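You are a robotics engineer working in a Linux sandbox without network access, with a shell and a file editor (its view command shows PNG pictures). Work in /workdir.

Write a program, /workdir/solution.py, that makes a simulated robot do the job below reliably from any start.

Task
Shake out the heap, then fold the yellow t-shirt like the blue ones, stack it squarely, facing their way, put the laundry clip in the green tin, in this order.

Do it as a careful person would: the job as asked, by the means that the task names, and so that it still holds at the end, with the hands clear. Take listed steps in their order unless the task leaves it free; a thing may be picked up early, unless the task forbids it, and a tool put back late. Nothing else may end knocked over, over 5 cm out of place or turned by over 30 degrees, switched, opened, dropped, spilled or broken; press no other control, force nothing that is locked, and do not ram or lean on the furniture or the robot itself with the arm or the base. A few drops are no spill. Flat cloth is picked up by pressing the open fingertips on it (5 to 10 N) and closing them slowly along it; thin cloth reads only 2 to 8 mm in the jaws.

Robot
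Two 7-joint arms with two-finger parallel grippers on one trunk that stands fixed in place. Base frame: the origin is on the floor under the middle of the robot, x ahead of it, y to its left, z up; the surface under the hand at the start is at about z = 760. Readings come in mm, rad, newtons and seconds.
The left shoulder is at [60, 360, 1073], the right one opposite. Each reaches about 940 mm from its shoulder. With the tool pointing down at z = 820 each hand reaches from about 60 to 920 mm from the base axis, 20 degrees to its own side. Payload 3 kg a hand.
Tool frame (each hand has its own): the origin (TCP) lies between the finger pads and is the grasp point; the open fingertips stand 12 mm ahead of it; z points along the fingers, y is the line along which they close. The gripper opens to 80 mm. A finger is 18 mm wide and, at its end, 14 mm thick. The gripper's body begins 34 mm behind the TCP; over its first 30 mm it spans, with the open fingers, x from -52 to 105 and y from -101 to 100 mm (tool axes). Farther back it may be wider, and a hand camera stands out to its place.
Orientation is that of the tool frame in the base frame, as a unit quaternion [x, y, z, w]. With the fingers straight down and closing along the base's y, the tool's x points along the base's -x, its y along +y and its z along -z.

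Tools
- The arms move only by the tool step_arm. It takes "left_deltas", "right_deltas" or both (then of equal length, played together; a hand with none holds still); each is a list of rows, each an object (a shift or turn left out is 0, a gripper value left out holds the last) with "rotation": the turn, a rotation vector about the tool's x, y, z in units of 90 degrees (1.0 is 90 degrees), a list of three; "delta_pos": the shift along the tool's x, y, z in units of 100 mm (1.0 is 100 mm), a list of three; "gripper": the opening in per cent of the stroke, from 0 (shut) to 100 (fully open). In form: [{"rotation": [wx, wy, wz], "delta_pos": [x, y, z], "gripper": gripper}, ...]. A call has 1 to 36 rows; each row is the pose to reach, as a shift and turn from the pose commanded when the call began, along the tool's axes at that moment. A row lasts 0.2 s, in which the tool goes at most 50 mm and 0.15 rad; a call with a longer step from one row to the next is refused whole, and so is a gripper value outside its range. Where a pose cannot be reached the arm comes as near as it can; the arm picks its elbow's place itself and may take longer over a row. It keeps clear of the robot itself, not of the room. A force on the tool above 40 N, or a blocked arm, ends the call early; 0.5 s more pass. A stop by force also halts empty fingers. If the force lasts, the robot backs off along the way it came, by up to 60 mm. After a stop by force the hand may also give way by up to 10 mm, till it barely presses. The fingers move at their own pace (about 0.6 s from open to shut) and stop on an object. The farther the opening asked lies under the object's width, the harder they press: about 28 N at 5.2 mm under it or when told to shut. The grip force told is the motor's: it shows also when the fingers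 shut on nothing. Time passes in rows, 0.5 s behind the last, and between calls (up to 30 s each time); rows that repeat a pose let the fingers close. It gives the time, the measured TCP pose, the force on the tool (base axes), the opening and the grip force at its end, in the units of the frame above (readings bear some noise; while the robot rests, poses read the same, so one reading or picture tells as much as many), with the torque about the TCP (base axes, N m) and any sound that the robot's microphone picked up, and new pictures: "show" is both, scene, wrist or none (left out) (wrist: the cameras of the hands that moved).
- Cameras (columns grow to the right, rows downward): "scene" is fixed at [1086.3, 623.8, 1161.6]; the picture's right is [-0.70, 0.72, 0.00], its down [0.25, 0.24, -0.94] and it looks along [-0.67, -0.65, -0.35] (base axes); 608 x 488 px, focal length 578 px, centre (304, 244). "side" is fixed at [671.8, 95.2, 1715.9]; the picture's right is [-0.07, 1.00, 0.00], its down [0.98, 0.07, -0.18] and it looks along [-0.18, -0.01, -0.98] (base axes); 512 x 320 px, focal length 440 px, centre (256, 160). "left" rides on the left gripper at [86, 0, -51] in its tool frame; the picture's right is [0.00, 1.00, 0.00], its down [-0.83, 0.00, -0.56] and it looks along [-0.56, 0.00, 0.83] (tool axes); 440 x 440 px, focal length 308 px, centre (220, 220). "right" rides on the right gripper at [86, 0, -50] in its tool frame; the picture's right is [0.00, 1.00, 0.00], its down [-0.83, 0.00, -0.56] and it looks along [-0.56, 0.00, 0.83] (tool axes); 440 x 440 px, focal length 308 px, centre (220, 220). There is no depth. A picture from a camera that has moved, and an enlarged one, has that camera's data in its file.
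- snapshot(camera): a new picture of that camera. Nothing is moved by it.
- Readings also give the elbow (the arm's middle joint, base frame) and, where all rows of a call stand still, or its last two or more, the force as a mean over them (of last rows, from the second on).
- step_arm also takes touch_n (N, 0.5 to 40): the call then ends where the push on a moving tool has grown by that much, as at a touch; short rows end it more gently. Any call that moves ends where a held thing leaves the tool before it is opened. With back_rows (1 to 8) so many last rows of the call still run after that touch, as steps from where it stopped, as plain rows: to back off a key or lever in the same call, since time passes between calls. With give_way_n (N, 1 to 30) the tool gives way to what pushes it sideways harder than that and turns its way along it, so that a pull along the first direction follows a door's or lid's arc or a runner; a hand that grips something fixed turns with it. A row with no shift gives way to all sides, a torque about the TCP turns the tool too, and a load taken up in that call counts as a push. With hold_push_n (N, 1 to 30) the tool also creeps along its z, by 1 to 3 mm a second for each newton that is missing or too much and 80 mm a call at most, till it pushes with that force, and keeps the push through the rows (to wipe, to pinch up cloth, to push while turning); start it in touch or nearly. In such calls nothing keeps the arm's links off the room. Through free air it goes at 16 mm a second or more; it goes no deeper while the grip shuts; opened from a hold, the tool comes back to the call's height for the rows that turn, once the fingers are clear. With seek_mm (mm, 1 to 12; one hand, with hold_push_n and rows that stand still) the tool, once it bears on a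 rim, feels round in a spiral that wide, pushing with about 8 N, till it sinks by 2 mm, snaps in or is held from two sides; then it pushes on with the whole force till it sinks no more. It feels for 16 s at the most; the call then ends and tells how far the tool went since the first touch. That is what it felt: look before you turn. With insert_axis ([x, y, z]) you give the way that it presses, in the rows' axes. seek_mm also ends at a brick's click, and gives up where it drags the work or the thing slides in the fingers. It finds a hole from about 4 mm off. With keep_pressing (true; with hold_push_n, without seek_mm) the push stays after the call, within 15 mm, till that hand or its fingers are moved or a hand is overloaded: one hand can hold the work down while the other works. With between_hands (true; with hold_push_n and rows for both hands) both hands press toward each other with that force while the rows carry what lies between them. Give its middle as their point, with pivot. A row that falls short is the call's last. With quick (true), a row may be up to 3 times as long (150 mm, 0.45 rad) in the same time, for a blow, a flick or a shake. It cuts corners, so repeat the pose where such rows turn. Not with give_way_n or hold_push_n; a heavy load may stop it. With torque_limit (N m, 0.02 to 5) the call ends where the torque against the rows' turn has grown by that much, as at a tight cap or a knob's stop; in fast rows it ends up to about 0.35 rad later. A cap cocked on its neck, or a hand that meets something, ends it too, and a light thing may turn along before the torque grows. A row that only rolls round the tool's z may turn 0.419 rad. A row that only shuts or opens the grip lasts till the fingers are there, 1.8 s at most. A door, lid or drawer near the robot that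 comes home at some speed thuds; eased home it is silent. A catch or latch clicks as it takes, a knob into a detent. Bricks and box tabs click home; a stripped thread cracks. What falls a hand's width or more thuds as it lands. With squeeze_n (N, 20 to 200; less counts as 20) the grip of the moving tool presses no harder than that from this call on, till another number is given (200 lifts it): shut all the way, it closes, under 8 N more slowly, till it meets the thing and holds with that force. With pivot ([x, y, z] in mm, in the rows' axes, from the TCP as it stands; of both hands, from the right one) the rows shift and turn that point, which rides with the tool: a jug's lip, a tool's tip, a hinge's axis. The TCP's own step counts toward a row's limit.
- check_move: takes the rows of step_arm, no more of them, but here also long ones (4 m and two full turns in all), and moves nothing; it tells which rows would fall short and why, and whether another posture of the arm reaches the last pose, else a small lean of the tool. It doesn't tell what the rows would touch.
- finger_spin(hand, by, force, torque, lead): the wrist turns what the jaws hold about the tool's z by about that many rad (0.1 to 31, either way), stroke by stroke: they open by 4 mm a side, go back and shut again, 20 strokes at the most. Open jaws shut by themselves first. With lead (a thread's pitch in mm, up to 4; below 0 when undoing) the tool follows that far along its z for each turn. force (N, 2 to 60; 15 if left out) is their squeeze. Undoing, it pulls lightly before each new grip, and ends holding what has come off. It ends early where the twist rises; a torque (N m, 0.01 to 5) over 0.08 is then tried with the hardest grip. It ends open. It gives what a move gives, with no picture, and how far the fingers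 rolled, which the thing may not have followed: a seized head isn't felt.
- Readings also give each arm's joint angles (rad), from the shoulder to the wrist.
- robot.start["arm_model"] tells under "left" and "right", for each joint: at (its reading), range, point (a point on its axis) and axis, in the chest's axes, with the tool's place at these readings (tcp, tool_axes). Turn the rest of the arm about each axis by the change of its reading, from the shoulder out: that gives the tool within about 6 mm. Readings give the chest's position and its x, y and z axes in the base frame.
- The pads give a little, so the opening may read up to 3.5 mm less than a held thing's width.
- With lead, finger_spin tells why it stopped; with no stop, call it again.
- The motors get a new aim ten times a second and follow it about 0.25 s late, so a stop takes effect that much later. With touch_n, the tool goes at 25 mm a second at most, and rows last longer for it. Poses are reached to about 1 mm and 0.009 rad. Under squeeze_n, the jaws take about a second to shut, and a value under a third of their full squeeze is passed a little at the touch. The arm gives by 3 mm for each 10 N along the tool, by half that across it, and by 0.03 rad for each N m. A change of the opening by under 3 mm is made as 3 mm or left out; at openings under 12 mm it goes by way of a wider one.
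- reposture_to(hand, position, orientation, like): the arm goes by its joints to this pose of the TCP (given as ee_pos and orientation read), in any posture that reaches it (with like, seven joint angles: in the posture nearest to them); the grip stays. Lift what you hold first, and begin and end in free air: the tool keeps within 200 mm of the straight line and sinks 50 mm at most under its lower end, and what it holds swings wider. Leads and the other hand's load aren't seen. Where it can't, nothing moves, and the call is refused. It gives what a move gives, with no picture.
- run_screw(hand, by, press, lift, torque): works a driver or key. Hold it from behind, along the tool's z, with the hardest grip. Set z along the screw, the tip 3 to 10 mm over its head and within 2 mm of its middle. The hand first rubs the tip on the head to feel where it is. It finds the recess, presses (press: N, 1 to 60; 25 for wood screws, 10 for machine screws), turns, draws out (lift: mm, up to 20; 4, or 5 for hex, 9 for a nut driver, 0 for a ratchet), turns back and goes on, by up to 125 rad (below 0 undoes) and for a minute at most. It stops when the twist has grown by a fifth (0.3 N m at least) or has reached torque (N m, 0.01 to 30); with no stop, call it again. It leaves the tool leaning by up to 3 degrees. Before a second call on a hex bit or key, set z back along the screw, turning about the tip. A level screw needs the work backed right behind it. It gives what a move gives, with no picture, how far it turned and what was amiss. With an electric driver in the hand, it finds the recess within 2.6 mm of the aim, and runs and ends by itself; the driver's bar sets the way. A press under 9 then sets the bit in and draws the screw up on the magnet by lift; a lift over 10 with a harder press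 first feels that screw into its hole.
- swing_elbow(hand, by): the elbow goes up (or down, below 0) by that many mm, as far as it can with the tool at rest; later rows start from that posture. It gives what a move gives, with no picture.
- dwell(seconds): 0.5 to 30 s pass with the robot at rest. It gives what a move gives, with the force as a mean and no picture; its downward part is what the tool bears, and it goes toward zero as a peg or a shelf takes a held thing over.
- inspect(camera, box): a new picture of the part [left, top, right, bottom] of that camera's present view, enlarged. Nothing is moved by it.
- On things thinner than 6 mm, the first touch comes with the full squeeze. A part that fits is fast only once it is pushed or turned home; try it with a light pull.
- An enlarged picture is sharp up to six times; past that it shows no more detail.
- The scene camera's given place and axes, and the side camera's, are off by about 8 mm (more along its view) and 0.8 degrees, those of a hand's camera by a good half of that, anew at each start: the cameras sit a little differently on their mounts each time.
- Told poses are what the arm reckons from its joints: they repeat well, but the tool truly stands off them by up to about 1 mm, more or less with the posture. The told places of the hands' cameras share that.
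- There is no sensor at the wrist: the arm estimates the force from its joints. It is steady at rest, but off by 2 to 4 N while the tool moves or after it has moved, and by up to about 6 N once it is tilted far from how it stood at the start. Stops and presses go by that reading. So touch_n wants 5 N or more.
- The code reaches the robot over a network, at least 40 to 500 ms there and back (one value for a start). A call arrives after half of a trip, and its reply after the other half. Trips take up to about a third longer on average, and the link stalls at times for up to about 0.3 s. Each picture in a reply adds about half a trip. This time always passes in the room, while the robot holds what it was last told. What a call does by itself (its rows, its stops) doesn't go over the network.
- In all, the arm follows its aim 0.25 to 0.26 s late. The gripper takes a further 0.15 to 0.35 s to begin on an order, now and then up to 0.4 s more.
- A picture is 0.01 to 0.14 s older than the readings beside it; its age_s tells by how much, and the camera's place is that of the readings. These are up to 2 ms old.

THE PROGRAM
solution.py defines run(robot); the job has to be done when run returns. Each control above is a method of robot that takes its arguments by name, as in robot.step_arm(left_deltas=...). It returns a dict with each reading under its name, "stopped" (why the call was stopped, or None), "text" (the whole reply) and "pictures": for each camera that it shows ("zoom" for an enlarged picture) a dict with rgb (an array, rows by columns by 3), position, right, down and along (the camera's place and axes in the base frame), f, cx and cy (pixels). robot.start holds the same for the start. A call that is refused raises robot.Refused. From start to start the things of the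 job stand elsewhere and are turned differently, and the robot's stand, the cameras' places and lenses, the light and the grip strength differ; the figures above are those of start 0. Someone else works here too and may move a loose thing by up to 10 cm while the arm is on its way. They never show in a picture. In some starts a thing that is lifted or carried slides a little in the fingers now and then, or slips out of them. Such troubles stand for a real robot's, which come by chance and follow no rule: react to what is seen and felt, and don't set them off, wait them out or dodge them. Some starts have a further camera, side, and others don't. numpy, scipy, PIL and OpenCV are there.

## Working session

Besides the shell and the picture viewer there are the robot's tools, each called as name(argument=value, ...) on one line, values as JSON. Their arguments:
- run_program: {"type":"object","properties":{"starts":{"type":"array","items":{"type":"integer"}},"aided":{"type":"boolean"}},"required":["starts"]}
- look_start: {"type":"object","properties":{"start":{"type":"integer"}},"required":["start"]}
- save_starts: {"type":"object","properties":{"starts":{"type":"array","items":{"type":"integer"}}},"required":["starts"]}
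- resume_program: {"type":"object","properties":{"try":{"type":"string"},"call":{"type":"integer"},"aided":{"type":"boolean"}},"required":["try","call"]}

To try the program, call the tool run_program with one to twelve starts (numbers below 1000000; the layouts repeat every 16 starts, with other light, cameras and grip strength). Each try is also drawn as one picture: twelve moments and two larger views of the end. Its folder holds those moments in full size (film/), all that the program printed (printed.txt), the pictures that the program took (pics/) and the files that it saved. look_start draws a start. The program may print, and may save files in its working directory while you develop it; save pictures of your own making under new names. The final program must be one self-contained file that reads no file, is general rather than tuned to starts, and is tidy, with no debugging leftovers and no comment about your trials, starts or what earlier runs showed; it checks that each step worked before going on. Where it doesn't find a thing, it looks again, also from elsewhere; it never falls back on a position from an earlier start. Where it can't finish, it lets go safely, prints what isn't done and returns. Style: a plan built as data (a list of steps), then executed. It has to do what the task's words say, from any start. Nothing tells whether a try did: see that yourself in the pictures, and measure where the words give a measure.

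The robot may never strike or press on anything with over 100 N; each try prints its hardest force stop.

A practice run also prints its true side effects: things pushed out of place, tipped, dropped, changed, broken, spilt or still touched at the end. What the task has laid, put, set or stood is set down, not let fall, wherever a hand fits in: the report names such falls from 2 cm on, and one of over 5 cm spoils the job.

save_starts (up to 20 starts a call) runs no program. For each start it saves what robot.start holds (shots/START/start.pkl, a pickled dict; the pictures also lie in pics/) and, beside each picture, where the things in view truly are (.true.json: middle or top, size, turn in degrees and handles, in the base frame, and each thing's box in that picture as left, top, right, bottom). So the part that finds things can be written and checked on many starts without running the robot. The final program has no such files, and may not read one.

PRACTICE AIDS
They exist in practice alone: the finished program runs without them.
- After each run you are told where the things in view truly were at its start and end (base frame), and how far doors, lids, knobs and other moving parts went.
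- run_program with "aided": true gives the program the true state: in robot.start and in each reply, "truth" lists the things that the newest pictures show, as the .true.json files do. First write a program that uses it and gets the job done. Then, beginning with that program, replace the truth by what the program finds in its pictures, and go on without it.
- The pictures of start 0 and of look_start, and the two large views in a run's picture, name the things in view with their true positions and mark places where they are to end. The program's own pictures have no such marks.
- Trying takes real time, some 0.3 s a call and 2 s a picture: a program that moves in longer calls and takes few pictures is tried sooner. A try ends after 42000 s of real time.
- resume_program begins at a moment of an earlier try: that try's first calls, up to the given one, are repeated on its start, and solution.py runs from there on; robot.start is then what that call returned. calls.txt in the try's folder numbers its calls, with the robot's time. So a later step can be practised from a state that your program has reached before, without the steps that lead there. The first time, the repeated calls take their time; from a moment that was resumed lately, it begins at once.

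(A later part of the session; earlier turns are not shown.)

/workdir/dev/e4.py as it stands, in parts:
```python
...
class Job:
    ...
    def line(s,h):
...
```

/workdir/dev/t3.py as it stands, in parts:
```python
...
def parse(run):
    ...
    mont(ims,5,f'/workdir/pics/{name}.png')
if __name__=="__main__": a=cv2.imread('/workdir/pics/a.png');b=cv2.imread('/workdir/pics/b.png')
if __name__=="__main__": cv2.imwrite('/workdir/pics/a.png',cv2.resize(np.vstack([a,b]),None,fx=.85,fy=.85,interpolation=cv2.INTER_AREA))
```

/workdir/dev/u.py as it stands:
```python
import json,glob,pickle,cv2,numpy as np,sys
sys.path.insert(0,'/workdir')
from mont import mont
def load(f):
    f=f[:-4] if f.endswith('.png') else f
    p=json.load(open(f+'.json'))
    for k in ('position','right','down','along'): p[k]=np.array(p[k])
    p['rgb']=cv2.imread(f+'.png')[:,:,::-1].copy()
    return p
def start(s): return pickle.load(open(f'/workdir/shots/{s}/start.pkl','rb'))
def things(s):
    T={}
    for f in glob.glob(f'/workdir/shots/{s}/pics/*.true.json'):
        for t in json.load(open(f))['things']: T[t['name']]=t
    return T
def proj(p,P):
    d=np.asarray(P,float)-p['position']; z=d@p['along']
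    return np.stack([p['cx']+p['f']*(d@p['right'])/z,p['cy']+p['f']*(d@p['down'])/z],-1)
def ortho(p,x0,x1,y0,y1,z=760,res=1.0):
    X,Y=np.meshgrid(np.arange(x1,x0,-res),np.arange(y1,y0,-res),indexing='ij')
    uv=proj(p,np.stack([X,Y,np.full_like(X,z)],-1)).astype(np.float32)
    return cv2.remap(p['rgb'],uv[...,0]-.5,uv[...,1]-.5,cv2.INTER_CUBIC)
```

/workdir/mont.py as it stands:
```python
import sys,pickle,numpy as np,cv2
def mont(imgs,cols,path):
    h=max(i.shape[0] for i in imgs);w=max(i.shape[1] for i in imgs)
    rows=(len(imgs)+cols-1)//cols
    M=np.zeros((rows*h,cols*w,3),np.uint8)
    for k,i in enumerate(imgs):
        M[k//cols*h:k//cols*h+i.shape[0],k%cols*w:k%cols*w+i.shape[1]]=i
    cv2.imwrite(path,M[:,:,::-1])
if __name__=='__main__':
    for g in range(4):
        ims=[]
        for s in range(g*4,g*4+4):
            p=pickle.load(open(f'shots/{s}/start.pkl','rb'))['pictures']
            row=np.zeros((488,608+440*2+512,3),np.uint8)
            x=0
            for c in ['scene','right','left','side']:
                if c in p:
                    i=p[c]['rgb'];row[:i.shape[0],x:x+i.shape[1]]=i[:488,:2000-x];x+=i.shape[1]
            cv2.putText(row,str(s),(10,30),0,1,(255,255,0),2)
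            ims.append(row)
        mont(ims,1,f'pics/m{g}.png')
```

```bash
cd /workdir; for s in 0 1 2 3 4 8 9 10 11 12 15; do echo "== $s"; grep -v "own \[" runs/015_start$s/log.txt | cut -c1-190 | grep -v "^over \|^shaken\|^let go\|grasp_tip"; done | head -230
```

```text
== 0
var 430 105 45
look      t=2.4 real=7 L [699, 68, 1080] 80.1 [-1, -1, 2] R [699, -262, 1080] 80.1 [0, 0, 0] 
rim -355.0
pinched   t=7.6 real=160 L [656, -41, 780] 4.5 [-1, 0, 5] R [762, -176, 776] 4.5 [0, -1, 8] 
hang      t=10.1 real=281 L [519, 92, 1166] 4.2 [0, -17, -1] R [518, -326, 1165] 4.5 [2, 17, -1] 
trail     t=15.3 real=502 L [832, 90, 899] 4.2 [-1, -14, 0] R [833, -324, 898] 4.5 [0, 14, -1] 
look      t=19.9 real=629 L [669, 48, 1078] 80.1 [-2, 0, 2] R [667, -283, 1077] 80.1 [-1, -1, 1] 
hem 320.3513695928269
pinched   t=28.1 real=875 L [681, 47, 775] 6.7 [-1, -1, 7] R [693, -233, 775] 3.6 [1, -1, 6] 
hang      t=31.6 real=980 L [501, 10, 1207] 3.4 [-2, -1, 1] R [502, -244, 1207] 3.6 [0, -1, 0] 
trail     t=38.4 real=1158 L [864, 11, 927] 3.4 [-2, -1, 0] R [865, -244, 925] 3.6 [0, -1, 1] 
look      t=42.4 real=1268 L [670, 48, 1081] 79.8 [0, -1, -1] R [670, -282, 1081] 79.8 [0, 0, -1] 
faceup False
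{'left': ([np.float64(644.0), np.float64(5.0)], -90.0, 0), 'right': ([np.float64(618.0), np.float64(-205.0)], 90.0, 0)}
pinched   t=47.2 real=1362 L [645, 4, 776] 2.8 [-1, -1, 6] R [619, -204, 775] 0.0 [-2, -1, 7] 
LOST right is empty
== 1
var 430 105 0
look      t=2.3 real=10 L [700, 268, 1079] 80.1 [-1, -1, -1] R [700, -62, 1080] 80.1 [-3, -2, 1] 
rim -151.0
pinched   t=10.6 real=383 L [656, 174, 779] 7.1 [-2, -1, 8] R [758, 26, 777] 3.1 [0, -1, 7] 
hang      t=13.1 real=490 L [523, 298, 1167] 6.8 [0, -5, -2] R [521, -133, 1166] 2.6 [1, 2, 1] 
trail     t=18.0 real=652 L [835, 298, 898] 6.8 [-2, -4, -2] R [834, -131, 898] 2.6 [-3, 3, 2] 
look      t=22.2 real=781 L [672, 249, 1077] 79.7 [-1, -2, -2] R [670, -83, 1079] 80.1 [-4, 0, 2] 
hem 319.9015473548073
LOST blocked
== 2
var 430 130 45
look      t=2.5 real=10 L [700, 261, 1079] 80.0 [-1, 0, -3] R [700, -69, 1079] 80.0 [1, 0, -2] 
rim -174.0
pinched   t=11.2 real=454 L [652, 165, 777] 4.5 [-3, 0, 8] R [764, 28, 779] 6.6 [0, 0, 8] 
hang FAIL t=14.3 real=609 L [520, 293, 1166] 4.0 [-1, 1, -3] R [520, -139, 1166] 0.0 [2, 2, 1] stopped in row 8 (right hand): the held thing left the tool; the commanded pose is now the meas
      ! stopped in row 8 (right hand): the held thing left the tool; the commanded pose is now the measured one
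LOST right is empty
== 3
var 400 130 0
look      t=3.1 real=11 L [700, 262, 1080] 80.0 [0, 0, -2] R [700, -67, 1080] 80.0 [0, -2, 2] 
rim -158.0
pinched   t=9.2 real=233 L [648, 170, 777] 4.8 [-1, 1, 7] R [752, 30, 779] 4.8 [-2, 0, 7] 
hang      t=11.7 real=355 L [520, 274, 1166] 4.4 [2, -7, -1] R [519, -120, 1165] 4.8 [-2, 7, 1] 
trail     t=16.8 real=554 L [834, 273, 897] 4.4 [1, -5, 0] R [832, -120, 898] 4.6 [-1, 4, 0] 
look      t=21.2 real=661 L [670, 242, 1075] 80.0 [0, -1, 1] R [668, -88, 1076] 79.6 [-1, 1, 1] 
hem 309.2733418838423
pinched   t=30.1 real=921 L [721, 197, 775] 4.0 [0, 1, 7] R [710, -72, 775] 3.6 [-2, 0, 7] 
hang      t=33.5 real=1010 L [502, 206, 1206] 2.4 [1, 0, 0] R [499, -50, 1206] 3.6 [-2, 1, 1] 
trail     t=40.1 real=1167 L [864, 206, 926] 2.4 [-1, 0, 1] R [864, -50, 928] 3.6 [-3, -2, 2] 
look      t=44.9 real=1259 L [671, 244, 1076] 80.0 [-1, 1, 0] R [669, -87, 1077] 80.0 [-2, 0, 0] 
faceup True
{'left': ([np.float64(610.0), np.float64(195.0)], -90.0, 0), 'right': ([np.float64(618.0), np.float64(-65.0)], 90.0, 0)}
pinched   t=53.8 real=1467 L [610, 196, 775] 3.6 [0, 2, 6] R [618, -65, 774] 4.0 [-1, 0, 6] 
hang      t=57.0 real=1530 L [561, 208, 1216] 3.6 [0, -1, 0] R [562, -53, 1215] 4.0 [-2, 1, 2] 
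yf -75
CHECK fold 17 every row is in reach
turned FAIL t=64.0 real=1646 L [781, 158, 1160] 3.6 [1, 2, -2] R [529, 112, 1162] 3.8 [-1, 1, 0] stopped in row 13 (left hand): the arm was blocked (arm near the other arm); the commanded po
LOST blocked
== 4
var 400 105 45
look      t=2.4 real=8 L [699, 312, 1080] 79.9 [-1, 1, 1] R [700, -18, 1080] 79.9 [1, -1, 0] 
rim -115.0
pinched   t=7.1 real=131 L [655, 221, 778] 3.1 [0, 2, 6] R [753, 70, 779] 5.2 [1, -2, 5] 
hang      t=9.7 real=259 L [520, 326, 1166] 2.7 [1, 0, -2] R [520, -71, 1165] 5.2 [1, 1, -1] 
trail     t=15.5 real=501 L [835, 326, 896] 2.7 [-1, 0, 0] R [834, -73, 896] 5.2 [3, 0, -2] 
look      t=20.3 real=644 L [670, 291, 1076] 79.9 [0, 1, -1] R [669, -37, 1076] 79.9 [0, 2, -2] 
hem 312.01442274356486
pinched   t=24.5 real=729 L [693, 233, 775] 2.9 [-1, 1, 7] R [695, -38, 775] 3.4 [1, 0, 8] 
hang      t=27.4 real=816 L [501, 254, 1206] 2.9 [0, 2, 0] R [499, -1, 1206] 3.4 [3, 0, -2] 
trail     t=33.2 real=975 L [865, 254, 924] 2.9 [-1, 0, -1] R [864, -1, 926] 3.4 [0, 0, 0] 
look      t=38.2 real=1080 L [671, 292, 1076] 79.7 [0, 1, -1] R [669, -38, 1075] 79.9 [1, 0, 0] 
faceup True
{'left': ([np.float64(614.0), np.float64(226.0)], -90.0, 0), 'right': ([np.float64(616.0), np.float64(16.0)], 90.0, 0)}
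pinched   t=46.6 real=1265 L [613, 226, 774] 3.8 [-2, 1, 7] R [616, 16, 775] 2.2 [2, 1, 7] 
hang      t=49.2 real=1330 L [561, 232, 1217] 3.6 [2, 0, -2] R [560, 19, 1216] 2.2 [1, 1, -2] 
yf -75
CHECK fold 19 every row is in reach
turned FAIL t=55.6 real=1473 L [741, 174, 1170] 3.4 [1, -1, 0] R [546, 96, 1168] 2.2 [3, -2, -1] stopped in row 11 (left hand): the arm was blocked (arm near the other arm); the commanded po
      ! left hand out of reach, approached as far as the arm can: row 11 (row 11: the arm would meet the other arm; short by 10.0 mm and 0.07 rad)
      ! right hand out of reach, approached as far as the arm can: row 11 (row 11: the arm would meet the other arm; short by 9.0 mm and 0.07 rad)
LOST blocked
== 8
var 430 105 45
look      t=2.5 real=7 L [700, 162, 1079] 80.0 [0, 0, -1] R [700, -168, 1080] 80.0 [0, -1, -1] 
rim -233.0
pinched   t=11.4 real=341 L [648, 74, 777] 4.2 [2, 0, 7] R [754, -78, 778] 7.0 [0, -1, 7] 
hang      t=14.1 real=465 L [519, 187, 1166] 4.1 [2, -11, -1] R [521, -236, 1165] 6.5 [2, 10, -2] 
trail     t=19.8 real=673 L [833, 187, 899] 4.1 [2, -9, 0] R [835, -233, 897] 6.4 [1, 8, 1] 
look      t=29.2 real=952 L [670, 142, 1076] 79.6 [0, 1, 0] R [670, -190, 1076] 80.0 [1, 0, -1] 
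hem 309.78218154051405
pinched   t=34.0 real=1070 L [724, 105, 775] 3.4 [1, 1, 7] R [706, -164, 775] 3.4 [0, 0, 8] 
hang      t=37.7 real=1180 L [502, 103, 1206] 3.4 [1, 0, 0] R [501, -152, 1205] 3.2 [0, -1, -1] 
trail     t=44.1 real=1331 L [865, 107, 926] 3.4 [0, 1, 0] R [864, -152, 926] 3.2 [1, -1, 0] 
look      t=49.2 real=1432 L [671, 142, 1076] 79.7 [0, 2, -1] R [669, -190, 1076] 79.7 [0, 0, -1] 
faceup True
{'left': ([np.float64(614.0), np.float64(84.0)], -90.0, 0), 'right': ([np.float64(608.0), np.float64(-126.0)], 90.0, 0)}
pinched   t=58.5 real=1592 L [615, 83, 775] 3.4 [0, 0, 7] R [608, -125, 774] 8.3 [-2, -1, 7] 
hang FAIL t=60.3 real=1625 L [617, 84, 932] 3.4 [0, -1, 0] R [611, -127, 931] 0.0 [0, 0, -1] stopped in row 4 (right hand): the held thing left the tool; the commanded pose is now the measur
      ! stopped in row 4 (right hand): the held thing left the tool; the commanded pose is now the measured one
LOST right is empty
== 9
var 430 130 45
look      t=2.5 real=7 L [700, 62, 1080] 80.0 [0, 0, 0] R [700, -268, 1080] 80.0 [-1, 0, 1] 
rim -353.0
pinched   t=8.1 real=176 L [650, -27, 777] 4.4 [-1, 0, 8] R [763, -170, 779] 6.6 [1, 0, 8] 
hang      t=10.8 real=319 L [520, 87, 1164] 4.2 [2, -13, -4] R [519, -334, 1164] 6.4 [-1, 12, -2] 
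trail     t=16.2 real=565 L [832, 87, 896] 4.2 [0, -12, -1] R [833, -331, 896] 6.4 [0, 10, 1] 
look      t=26.1 real=866 L [671, 42, 1076] 80.0 [-1, 1, 0] R [669, -289, 1075] 80.0 [-2, 0, -1] 
hem 309.5238278388273
pinched   t=35.4 real=1154 L [746, 0, 775] 2.9 [1, -1, 7] R [729, -271, 775] 3.9 [-1, 0, 7] 
hang      t=39.0 real=1264 L [501, 5, 1205] 2.6 [-1, 0, 0] R [502, -253, 1206] 3.7 [-1, 1, -2] 
trail     t=45.6 real=1427 L [863, 6, 925] 2.5 [0, 0, -3] R [864, -252, 925] 3.7 [-1, 1, 2] 
look      t=49.6 real=1529 L [668, 40, 1083] 79.9 [1, -1, -1] R [669, -288, 1081] 80.0 [0, 0, 1] 
faceup True
{'left': ([np.float64(644.0), np.float64(14.0)], -90.0, 0), 'right': ([np.float64(626.0), np.float64(-246.0)], 90.0, 0)}
pinched   t=55.1 real=1618 L [647, 13, 775] 3.3 [0, -1, 6] R [627, -245, 774] 3.4 [0, 1, 8] 
hang      t=57.7 real=1672 L [559, 7, 1216] 3.3 [1, -1, -2] R [563, -253, 1216] 3.4 [-1, 0, -2] 
yf -183.0
CHECK fold 19 left row 9, 12, 13 meet the other arm; short by 20.0 mm and 0.017 rad) | right row 8, 9 meet the other arm; short by 31.0 mm and 0.14 rad)
turned FAIL t=64.3 real=1786 L [797, 31, 1155] 3.2 [0, 1, -2] R [535, 2, 1161] 3.3 [0, -1, -2] 
      ! right hand out of reach, approached as far as the arm can: row 12 (row 12: the arm would meet the other arm; short by 30.0 mm and 0.14 rad)
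LOST blocked
== 10
var 400 105 45
look      t=2.5 real=7 L [700, 267, 1080] 80.0 [1, 1, 0] R [700, -62, 1080] 80.0 [1, -1, 2] 
rim -130.0
pinched   t=7.1 real=128 L [654, 157, 781] 4.5 [2, 2, 6] R [766, 24, 777] 5.1 [0, 0, 6] 
hang      t=9.9 real=262 L [522, 282, 1168] 2.9 [0, -7, 0] R [520, -114, 1165] 5.0 [0, 5, 0] 
trail     t=15.4 real=448 L [835, 279, 900] 2.9 [-1, -4, 0] R [833, -114, 897] 5.0 [0, 6, -1] 
look      t=20.4 real=560 L [671, 247, 1080] 80.0 [1, 1, 1] R [669, -81, 1078] 80.0 [-1, -1, 0] 
hem 319.15670132397344
pinched   t=28.9 real=792 L [681, 252, 775] 5.7 [0, 2, 7] R [689, -26, 775] 6.0 [1, -1, 7] 
hang      t=32.0 real=889 L [500, 210, 1207] 5.2 [1, 1, 0] R [501, -45, 1207] 3.8 [1, -1, 1] 
trail     t=39.2 real=1082 L [865, 210, 927] 5.1 [1, 1, 2] R [865, -44, 924] 3.6 [0, -1, 1] 
look      t=43.5 real=1185 L [671, 249, 1080] 80.0 [0, 0, 0] R [670, -82, 1080] 80.0 [1, 0, 0] 
faceup False
{'left': ([np.float64(612.0), np.float64(181.0)], -90.0, 0), 'right': ([np.float64(606.0), np.float64(-29.0)], 90.0, 0)}
pinched   t=48.9 real=1298 L [612, 181, 775] 5.0 [0, 2, 7] R [606, -28, 775] 0.0 [-1, -1, 6] 
LOST right is empty
== 11
var 400 105 0
look      t=2.4 real=9 L [700, 162, 1080] 80.0 [1, 0, 0] R [700, -168, 1080] 80.0 [0, 0, 0] 
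rim -270.0
pinched   t=7.5 real=194 L [655, 65, 777] 4.0 [-1, 0, 7] R [762, -66, 779] 6.5 [1, -1, 7] 
hang      t=9.8 real=311 L [521, 172, 1166] 3.7 [2, -9, 0] R [521, -219, 1165] 6.2 [3, 7, 0] 
trail     t=14.8 real=515 L [834, 173, 898] 3.7 [0, -8, 0] R [833, -218, 897] 6.2 [0, 6, 0] 
look      t=19.4 real=654 L [671, 141, 1076] 80.0 [2, 0, 0] R [670, -187, 1076] 80.0 [2, -3, 2] 
hem 311.07876816009156
pinched   t=24.2 real=784 L [717, 96, 775] 3.1 [-1, 1, 8] R [711, -176, 775] 3.7 [3, 1, 6] 
hang      t=27.5 real=874 L [500, 105, 1207] 3.1 [0, 0, 0] R [503, -150, 1208] 3.7 [2, 0, 1] 
trail     t=33.3 real=1026 L [865, 106, 928] 3.1 [0, -1, 0] R [864, -150, 927] 3.7 [2, -2, 0] 
look      t=37.8 real=1111 L [669, 142, 1076] 79.7 [1, 0, 0] R [671, -188, 1077] 79.7 [0, -2, 0] 
faceup True
{'left': ([np.float64(614.0), np.float64(83.0)], -90.0, 0), 'right': ([np.float64(610.0), np.float64(-127.0)], 90.0, 0)}
pinched   t=42.4 real=1211 L [614, 83, 775] 3.4 [1, 0, 8] R [611, -126, 775] 2.2 [2, -1, 7] 
hang      t=45.5 real=1287 L [561, 82, 1216] 3.1 [1, 1, 0] R [563, -128, 1217] 2.2 [1, 1, -1] 
yf -83.0
CHECK fold 17 left row 9 meet the other arm; short by 44.0 mm and 0.035 rad) | right row 8, 9 meet the other arm; short by 41.0 mm and 0.209 rad)
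turned FAIL t=52.3 real=1433 L [762, 131, 1160] 3.1 [1, 0, -1] R [552, 80, 1167] 2.2 [1, -2, 1] 
      ! right hand out of reach, approached as far as the arm can: row 11 (row 11: the arm would meet the other arm; short by 26.0 mm and 0.122 rad)
LOST blocked
== 12
var 400 105 45
look      t=2.4 real=10 L [700, 167, 1080] 80.0 [0, 0, 0] R [700, -162, 1080] 80.0 [-1, 0, -1] 
rim -277.0
pinched   t=6.6 real=138 L [656, 76, 779] 6.2 [-1, 1, 7] R [748, -70, 776] 3.5 [0, -1, 6] 
hang      t=9.0 real=259 L [520, 182, 1166] 6.2 [0, -1, -1] R [521, -217, 1165] 3.5 [0, 3, -1] 
trail     t=14.1 real=470 L [835, 183, 897] 6.2 [0, -2, 1] R [835, -216, 897] 3.5 [-1, 3, -1] 
look      t=18.7 real=601 L [671, 149, 1076] 80.0 [0, 1, 1] R [670, -183, 1076] 80.0 [0, -1, 0] 
hem 321.13704239779
pinched   t=27.6 real=849 L [656, 147, 775] 7.0 [0, 1, 8] R [680, -133, 774] 7.4 [-3, 0, 6] 
hang      t=31.0 real=959 L [504, 110, 1206] 3.9 [-1, 1, -1] R [500, -146, 1206] 3.5 [-1, 0, 0] 
trail     t=36.9 real=1120 L [866, 112, 924] 3.9 [0, 2, 0] R [864, -146, 926] 3.5 [-3, 0, -2] 
look      t=41.4 real=1195 L [672, 148, 1075] 80.0 [0, 1, -1] R [669, -183, 1075] 79.6 [0, 1, 0] 
faceup False
LOST neck not flat
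== 15
var 430 130 0
look      t=2.4 real=7 L [700, 69, 1080] 80.1 [0, 0, 0] R [700, -262, 1080] 80.1 [0, -1, -1] 
rim -362.0
pinched   t=6.8 real=138 L [656, -27, 780] 5.7 [0, 0, 6] R [750, -164, 778] 3.4 [1, -2, 6] 
hang      t=9.4 real=273 L [520, 94, 1166] 5.5 [-1, -9, 0] R [523, -327, 1166] 3.4 [2, 8, -4] 
trail     t=14.8 real=523 L [834, 93, 899] 5.2 [-1, -8, 0] R [836, -325, 898] 3.4 [1, 6, -1] 
look      t=19.6 real=665 L [671, 48, 1076] 80.1 [-1, 1, -1] R [671, -280, 1077] 79.6 [1, -1, -2] 
hem 319.50743340335606
pinched   t=25.0 real=798 L [678, 50, 775] 3.6 [0, 0, 6] R [693, -228, 775] 3.9 [1, -1, 6] 
hang      t=28.6 real=913 L [502, 10, 1206] 3.6 [-1, 0, 1] R [501, -244, 1207] 3.6 [1, 0, -2] 
trail     t=35.8 real=1130 L [865, 10, 924] 3.4 [-1, 0, 0] R [864, -244, 925] 3.6 [0, -1, -1] 
look      t=41.5 real=1236 L [671, 48, 1076] 79.8 [-1, 0, -1] R [670, -282, 1077] 79.6 [2, 0, -2] 
faceup False
{'left': ([np.float64(624.0), np.float64(16.0)], -90.0, 0), 'right': ([np.float64(624.0), np.float64(-244.0)], 90.0, 0)}
pinched   t=47.4 real=1387 L [624, 16, 776] 3.4 [0, -1, 7] R [625, -244, 776] 2.3 [3, -2, 7] 
hang      t=50.9 real=1471 L [560, 13, 1217] 3.4 [-1, 0, 0] R [562, -250, 1217] 2.1 [1, 0, -1] 
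yf -177.0
CHECK fold 17 right row 8 meet the other arm; short by 27.0 mm and 0.14 rad)
turned FAIL t=58.6 real=1611 L [533, 42, 1161] 3.1 [-1, 1, -1] R [785, 9, 1160] 2.3 [1, -1, 0] stopped in row 17 (left hand): the arm was blocked (arm near the other arm); the commanded pose
      ! right hand out of reach, approached as far as the arm can: row 17 (row 17: the arm would meet the other arm; short by 9.0 mm and 0.052 rad)
LOST blocked
```

View /workdir/runs/015_start15/film.png

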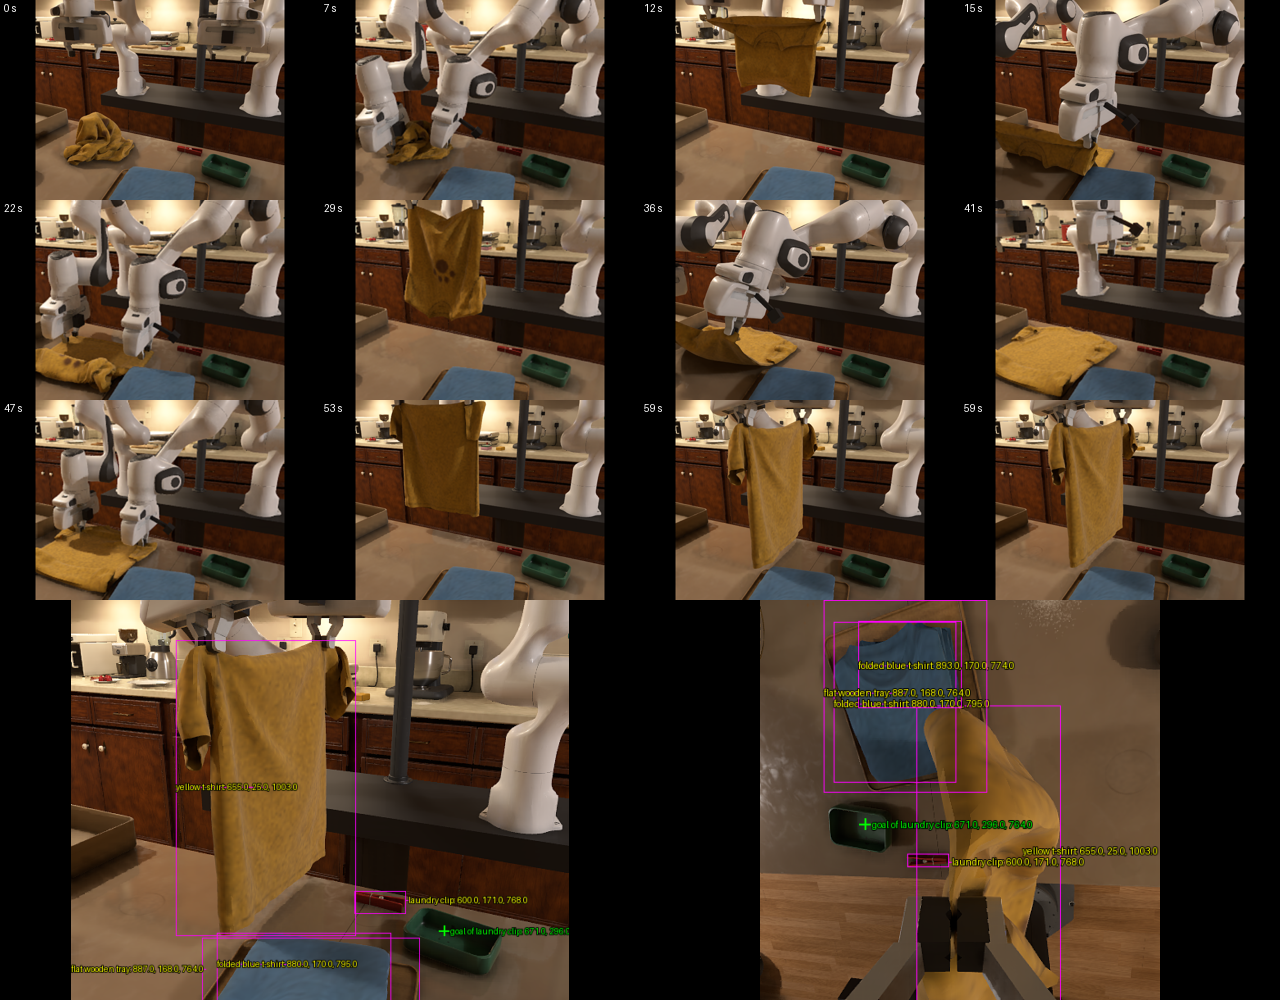

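```bash
cd /workdir/dev; cat > v.py <<'E'
# v.py run tag[:index] ... : ortho montages of the looks (both cameras), with truth
from u import *
from t3 import parse
def allpics(run):
    return [(f[:-5],json.load(open(f))) for f in sorted(glob.glob(run+'/pics/*.json')) if 'true' not in f]
def at(run,d,F=None):
    out={}
    for f,p in F or allpics(run):
        c=f.split('_')[-1]
        if c in('left','right'):
            e=abs(np.linalg.norm(np.array(p['position'])+np.array(p['along'])*0-d[c[0].upper()])-100)
            x=np.array(p['down'])*-.826+np.array(p['along'])*-.564; z=np.array(p['down'])*-.564+np.array(p['along'])*.826
            e=np.linalg.norm(np.array(p['position'])-86*x+51*z-d[c[0].upper()])
            out.setdefault(c,[]).append((e,f))
    return out
def calls(run):
    return open(run+'/calls.txt').read().split('\n')
def groups(run):
    G={}
    for f,p in allpics(run): G.setdefault(int(f.split('/')[-1][:3]),{})[f.split('_')[-1]]=f
    return G
if __name__=='__main__':
    r='/workdir/runs/015_start15'; print(groups(r)); print('\n'.join(l[:150] for l in calls(r))); print(allpics(r)[5])
E
python3 v.py | cut -c1-1500
```

```text
{0: {'left': '/workdir/runs/015_start15/pics/000_left', 'right': '/workdir/runs/015_start15/pics/000_right', 'scene': '/workdir/runs/015_start15/pics/000_scene', 'side': '/workdir/runs/015_start15/pics/000_side'}, 1: {'left': '/workdir/runs/015_start15/pics/001_left', 'right': '/workdir/runs/015_start15/pics/001_right'}, 3: {'left': '/workdir/runs/015_start15/pics/003_left', 'right': '/workdir/runs/015_start15/pics/003_right'}, 6: {'left': '/workdir/runs/015_start15/pics/006_left', 'right': '/workdir/runs/015_start15/pics/006_right', 'scene': '/workdir/runs/015_start15/pics/006_scene'}, 7: {'left': '/workdir/runs/015_start15/pics/007_left',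 'right': '/workdir/runs/015_start15/pics/007_right', 'scene': '/workdir/runs/015_start15/pics/007_scene'}, 9: {'left': '/workdir/runs/015_start15/pics/009_left', 'right': '/workdir/runs/015_start15/pics/009_right'}, 12: {'left': '/workdir/runs/015_start15/pics/012_left', 'right': '/workdir/runs/015_start15/pics/012_right'}, 15: {'left': '/workdir/runs/015_start15/pics/015_left', 'right': '/workdir/runs/015_start15/pics/015_right', 'scene': '/workdir/runs/015_start15/pics/015_scene'}, 16: {'left': '/workdir/runs/015_start15/pics/016_left', 'right': '/workdir/runs/015_start15/pics/016_right', 'scene': '/workdir/runs/015_start15/pics/016_scene'}, 18: {'left': '/workdir/runs/015_start15/pics/018_left', 'right': '/workdir/runs/015_start15/pics/018_right'}, 21: {'left': '/workdir/runs/015_start15/pics/021_left', 'right': '/workdir/runs/015_start
1 2.4 s step_arm
2 4.9 s step_arm
3 6.8 s step_arm
4 9.4 s step_arm
5 11.5 s step_arm
6 14.8 s step_arm
7 17.6 s step_arm
8 19.6 s step_arm
9 21.8 s step_arm
10 25.0 s step_arm
11 28.6 s step_arm
12 31.1 s step_arm
13 35.8 s step_arm
14 38.6 s step_arm
15 41.5 s step_arm
16 44.5 s step_arm
17 47.4 s step_arm
18 50.9 s step_arm
19 52.8 s step_arm
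20 53.5 s check_move
21 58.6 s step_arm

('/workdir/runs/015_start15/pics/001_right', {'position': [699.2, -349.1, 1130.1], 'right': [-1.0, 0.0006, 0.001], 'down': [0.001, 0.826, 0.5637], 'along': [-0.0006, 0.5637, -0.826], 'f': 308.5, 'cx': 220.0, 'cy': 220.0, 'age_s': 0.046})
```

```bash
cd /workdir/dev; cat > v.py <<'E'
# v.py run starts tag[:index] kind cols : montage of the pictures taken at the logged tag
from u import *
from t3 import parse
def groups(run):
    G={}
    for f in sorted(glob.glob(run+'/pics/*.json')):
        if 'true' not in f: G.setdefault(int(f.split('/')[-1][:3]),{})[f[:-5].split('_')[-1]]=f[:-5]
    return G
def tcp(f):
    p=json.load(open(f+'.json')); d,a=np.array(p['down']),np.array(p['along'])
    return np.array(p['position'])-86*(-.826*d-.564*a)+51*(-.564*d+.826*a)
def shots(run):
    P=parse(run); out=[]; k=0
    for n,g in sorted(groups(run).items()):
        cs=[c for c in g if c in('left','right')]
        if n==0 or not cs: continue
        E=[max(np.linalg.norm(tcp(g[c])-d[c[0].upper()]) for c in cs) for d in P]
        c=[j for j in range(k,len(P)) if E[j]<4.5]
        if not c: continue
        j=c[0]
        if j+1<len(P) and E[j+1]<4.5 and P[j+1]['tag'].startswith(('shaken','pinched')): j+=1
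        out.append((P[j],g)); k=j+1
    return out
def top(g,d,box,z=764,res=1.3,marks=True):
    x0,x1,y0,y1=box; ims=[]; cs=[c for c in ('left','right') if c in g]
    for c in cs: ims.append(ortho(load(g[c]),x0,x1,y0,y1,z,res))
    im=ims[0].copy()
    if len(ims)>1:
        w=int((y1-(d['L'][1]+d['R'][1])/2)/res); im[:,w:]=ims[1][:,w:]*(np.median(ims[0])/max(np.median(ims[1]),1))**0
    im=np.clip(im*1.35,0,255).astype(np.uint8)
    for x in range(int(np.ceil(x0/100)*100),int(x1),100): r=int((x1-x)/res); cv2.line(im,(0,r),(8,r),(255,255,255)); cv2.putText(im,str(x),(8,r+4),0,.35,(0,255,255))
    for y in range(int(np.ceil(y0/100)*100),int(y1),100): c=int((y1-y)/res); cv2.line(im,(c,0),(c,8),(255,255,255)); cv2.putText(im,str(y),(c-8,18),0,.35,(0,255,255))
    if marks and 'own' in d:
        for n,q in zip(('H1','H2','S1','S2','N'),d['own']+[d['neck']]):
            u,v=int((y1-q[1])/res),int((x1-q[0])/res); cv2.circle(im,(u,v),2,(0,255,255),-1); cv2.putText(im,n,(u+3,v),0,.4,(255,255,255))
    return im
if __name__=='__main__':
    run,tags,kind,cols=sys.argv[1],sys.argv[2].split(','),sys.argv[3],int(sys.argv[4]); ims=[]
    res=float(sys.argv[5]) if len(sys.argv)>5 else 1.4
    for r in sorted(glob.glob(f'/workdir/runs/{run}_start*'),key=lambda r:int(r.split('start')[1])):
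        if len(sys.argv)>6 and r.split('start')[1] not in sys.argv[6].split(','): continue
        S=shots(r)
        for t in tags:
            t,_,i=t.partition(':'); L=[s for s in S if s[0]['tag'].replace(' FAIL','')==t]
            if i: L=L[int(i):][:1]
            for d,g in L:
                y=(d['L'][1]+d['R'][1])/2
                if kind=='top': im=top(g,d,(520,930,y-280,y+280),res=res)
                elif kind in g: im=np.clip(load(g[kind])['rgb']*1.2,0,255).astype(np.uint8); im=cv2.resize(im,None,fx=1/res,fy=1/res,interpolation=cv2.INTER_AREA)
                else: continue
                cv2.putText(im,f"{r.split('start')[1]} {t} {d['t']:.0f}",(40,im.shape[0]-6),0,.55,(255,60,60),2); ims.append(im)
    mont(ims,cols,'/workdir/pics/a.png'); print(len(ims))
E
python3 v.py 015 look:1 top 4; cp ../pics/a.png ../pics/b.png;  python3 v.py 015 look:2 top 3 1.1
```

```text
10
9
```

View /workdir/pics/b.png

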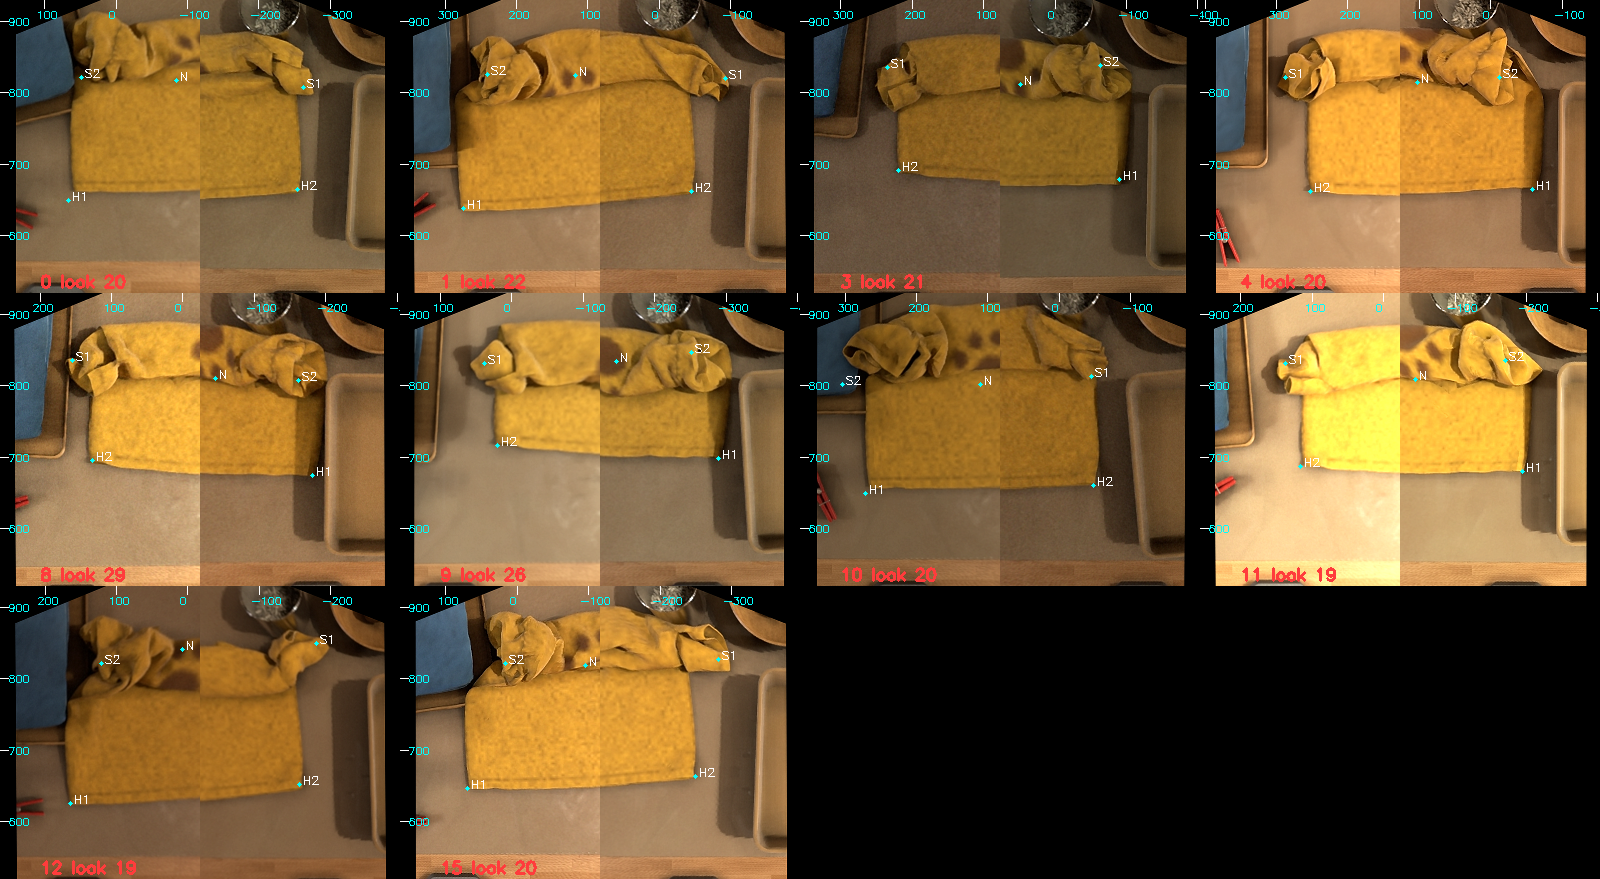

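View /workdir/pics/a.png

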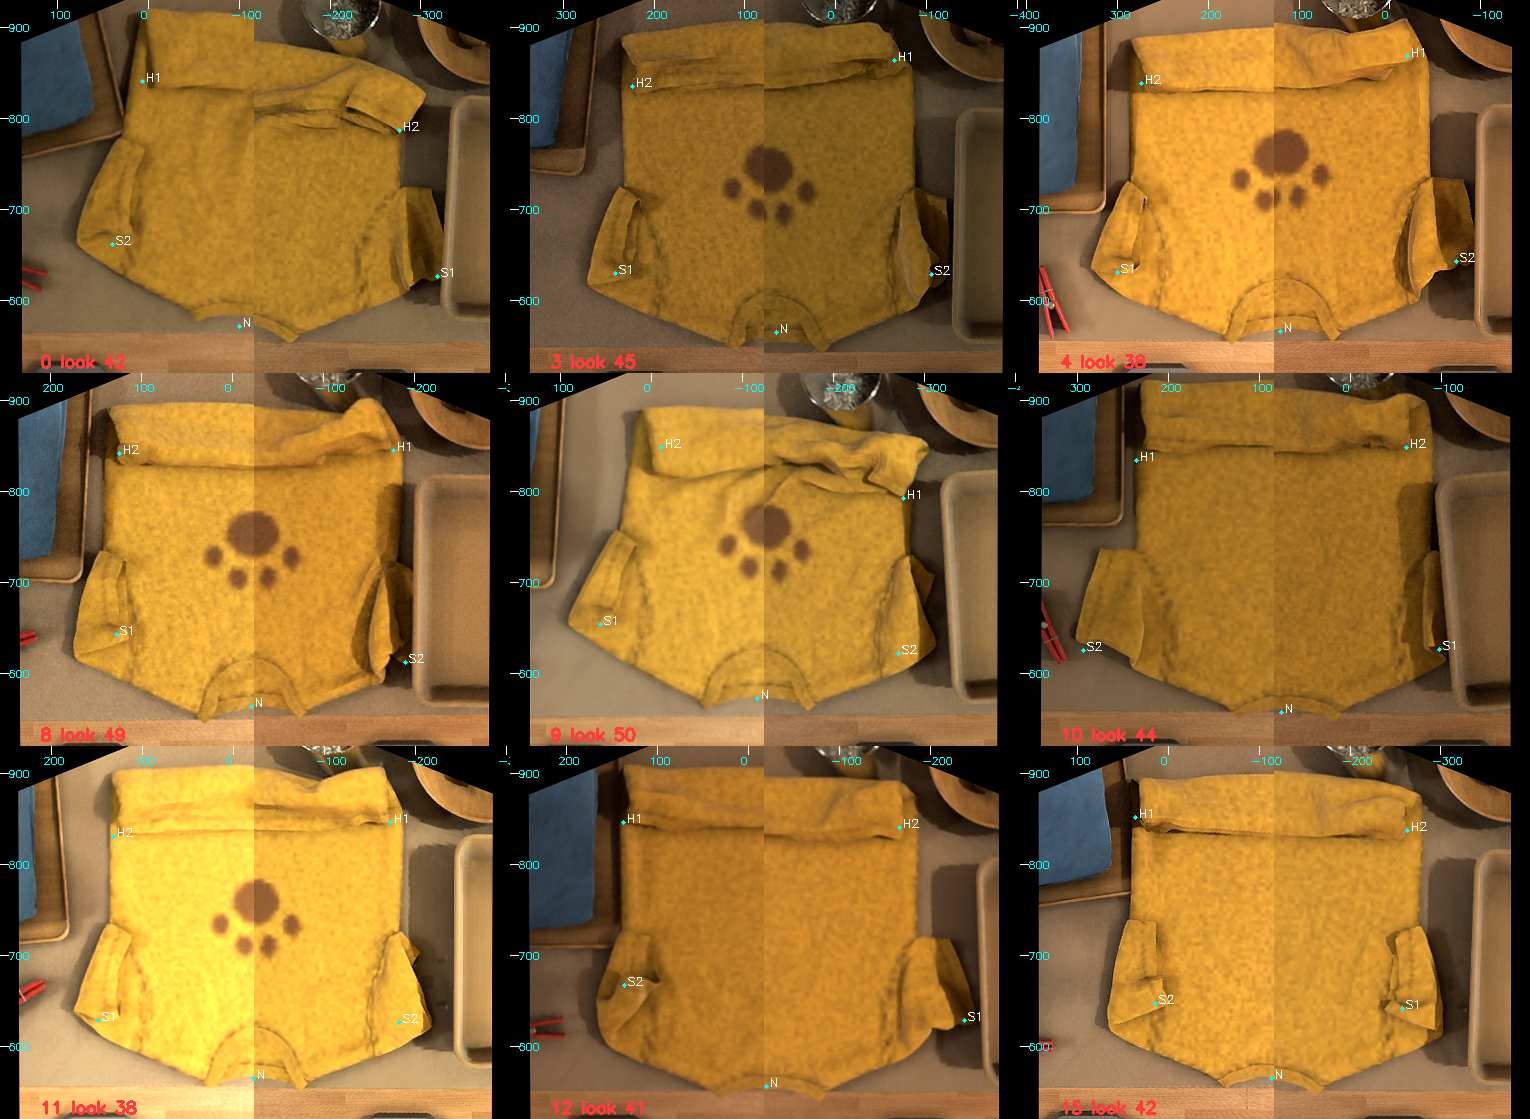

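```bash
cd /workdir; grep -H "force on the tool\|FAIL" runs/015_start{0,1,9,10,8}/log.txt | cut -c1-260; grep "let go" runs/015_start{8,9,12,3}/log.txt | cut -c1-150; cd dev; python3 v.py 015 shaken:2,turned scene 4 1.5
```

```text
runs/015_start0/log.txt:let go FAIL t=40.3 real=1215 L [854, 11, 821] 43.4 [0, -1, 0] R [856, -246, 824] 31.4 [2, -1, 0] stopped in row 4 (right hand): the force on the tool passed its limit at 69 N (the readings are from after the stop); the commanded pose is
runs/015_start1/log.txt:over FAIL t=24.5 real=812 L [671, 258, 784] 35.9 [-2, -3, 4] R [690, -23, 782] 36.4 [0, 0, -1] stopped in row 6 (left hand): the force on the tool passed its limit at 52 N (the readings are from after the stop); the commanded pose is no
runs/015_start9/log.txt:let go FAIL t=47.6 real=1480 L [852, 6, 820] 44.9 [0, -1, -3] R [856, -251, 827] 4.2 [0, -2, 0] stopped in row 4 (right hand): the force on the tool passed its limit at 52 N (the readings are from after the stop); the commanded pose is 
runs/015_start9/log.txt:turned FAIL t=64.3 real=1786 L [797, 31, 1155] 3.2 [0, 1, -2] R [535, 2, 1161] 3.3 [0, -1, -2] 
runs/015_start10/log.txt:let go FAIL t=41.2 real=1149 L [855, 210, 822] 45.1 [1, 0, 1] R [857, -44, 824] 29.7 [1, -1, 2] stopped in row 4 (right hand): the force on the tool passed its limit at 70 N (the readings are from after the stop); the commanded pose is
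runs/015_start8/log.txt:hang FAIL t=60.3 real=1625 L [617, 84, 932] 3.4 [0, -1, 0] R [611, -127, 931] 0.0 [0, 0, -1] stopped in row 4 (right hand): the held thing left the tool; the commanded pose is now the measured one
runs/015_start8/log.txt:let go    t=27.0 real=926 L [824, 103, 896] 44.6 [1, 0, -1] R [825, -148, 896] 45.4 [0, -1, 0] 
runs/015_start8/log.txt:let go    t=47.1 real=1419 L [855, 106, 896] 44.8 [2, -1, 0] R [854, -152, 895] 44.8 [-1, 0, 0] 
runs/015_start9/log.txt:let go    t=23.4 real=839 L [825, 4, 893] 45.4 [0, 0, -2] R [824, -249, 895] 45.4 [0, -2, 0] 
runs/015_start9/log.txt:let go FAIL t=47.6 real=1480 L [852, 6, 820] 44.9 [0, -1, -3] R [856, -251, 827] 4.2 [0, -2, 0] stopped in row 4 (right hand):
runs/015_start12/log.txt:let go    t=16.8 real=578 L [824, 109, 896] 45.2 [0, 1, 0] R [824, -142, 895] 45.2 [0, 0, 0] 
runs/015_start12/log.txt:let go    t=39.4 real=1188 L [856, 111, 893] 45.2 [1, 1, -1] R [854, -146, 895] 44.9 [-1, 1, -1] 
runs/015_start3/log.txt:let go    t=19.3 real=653 L [824, 202, 894] 44.4 [1, -2, 0] R [824, -48, 895] 44.6 [0, 0, 0] 
runs/015_start3/log.txt:let go    t=42.8 real=1248 L [855, 206, 895] 44.4 [-2, 1, -1] R [854, -50, 897] 45.2 [0, 0, 1] 
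11
```

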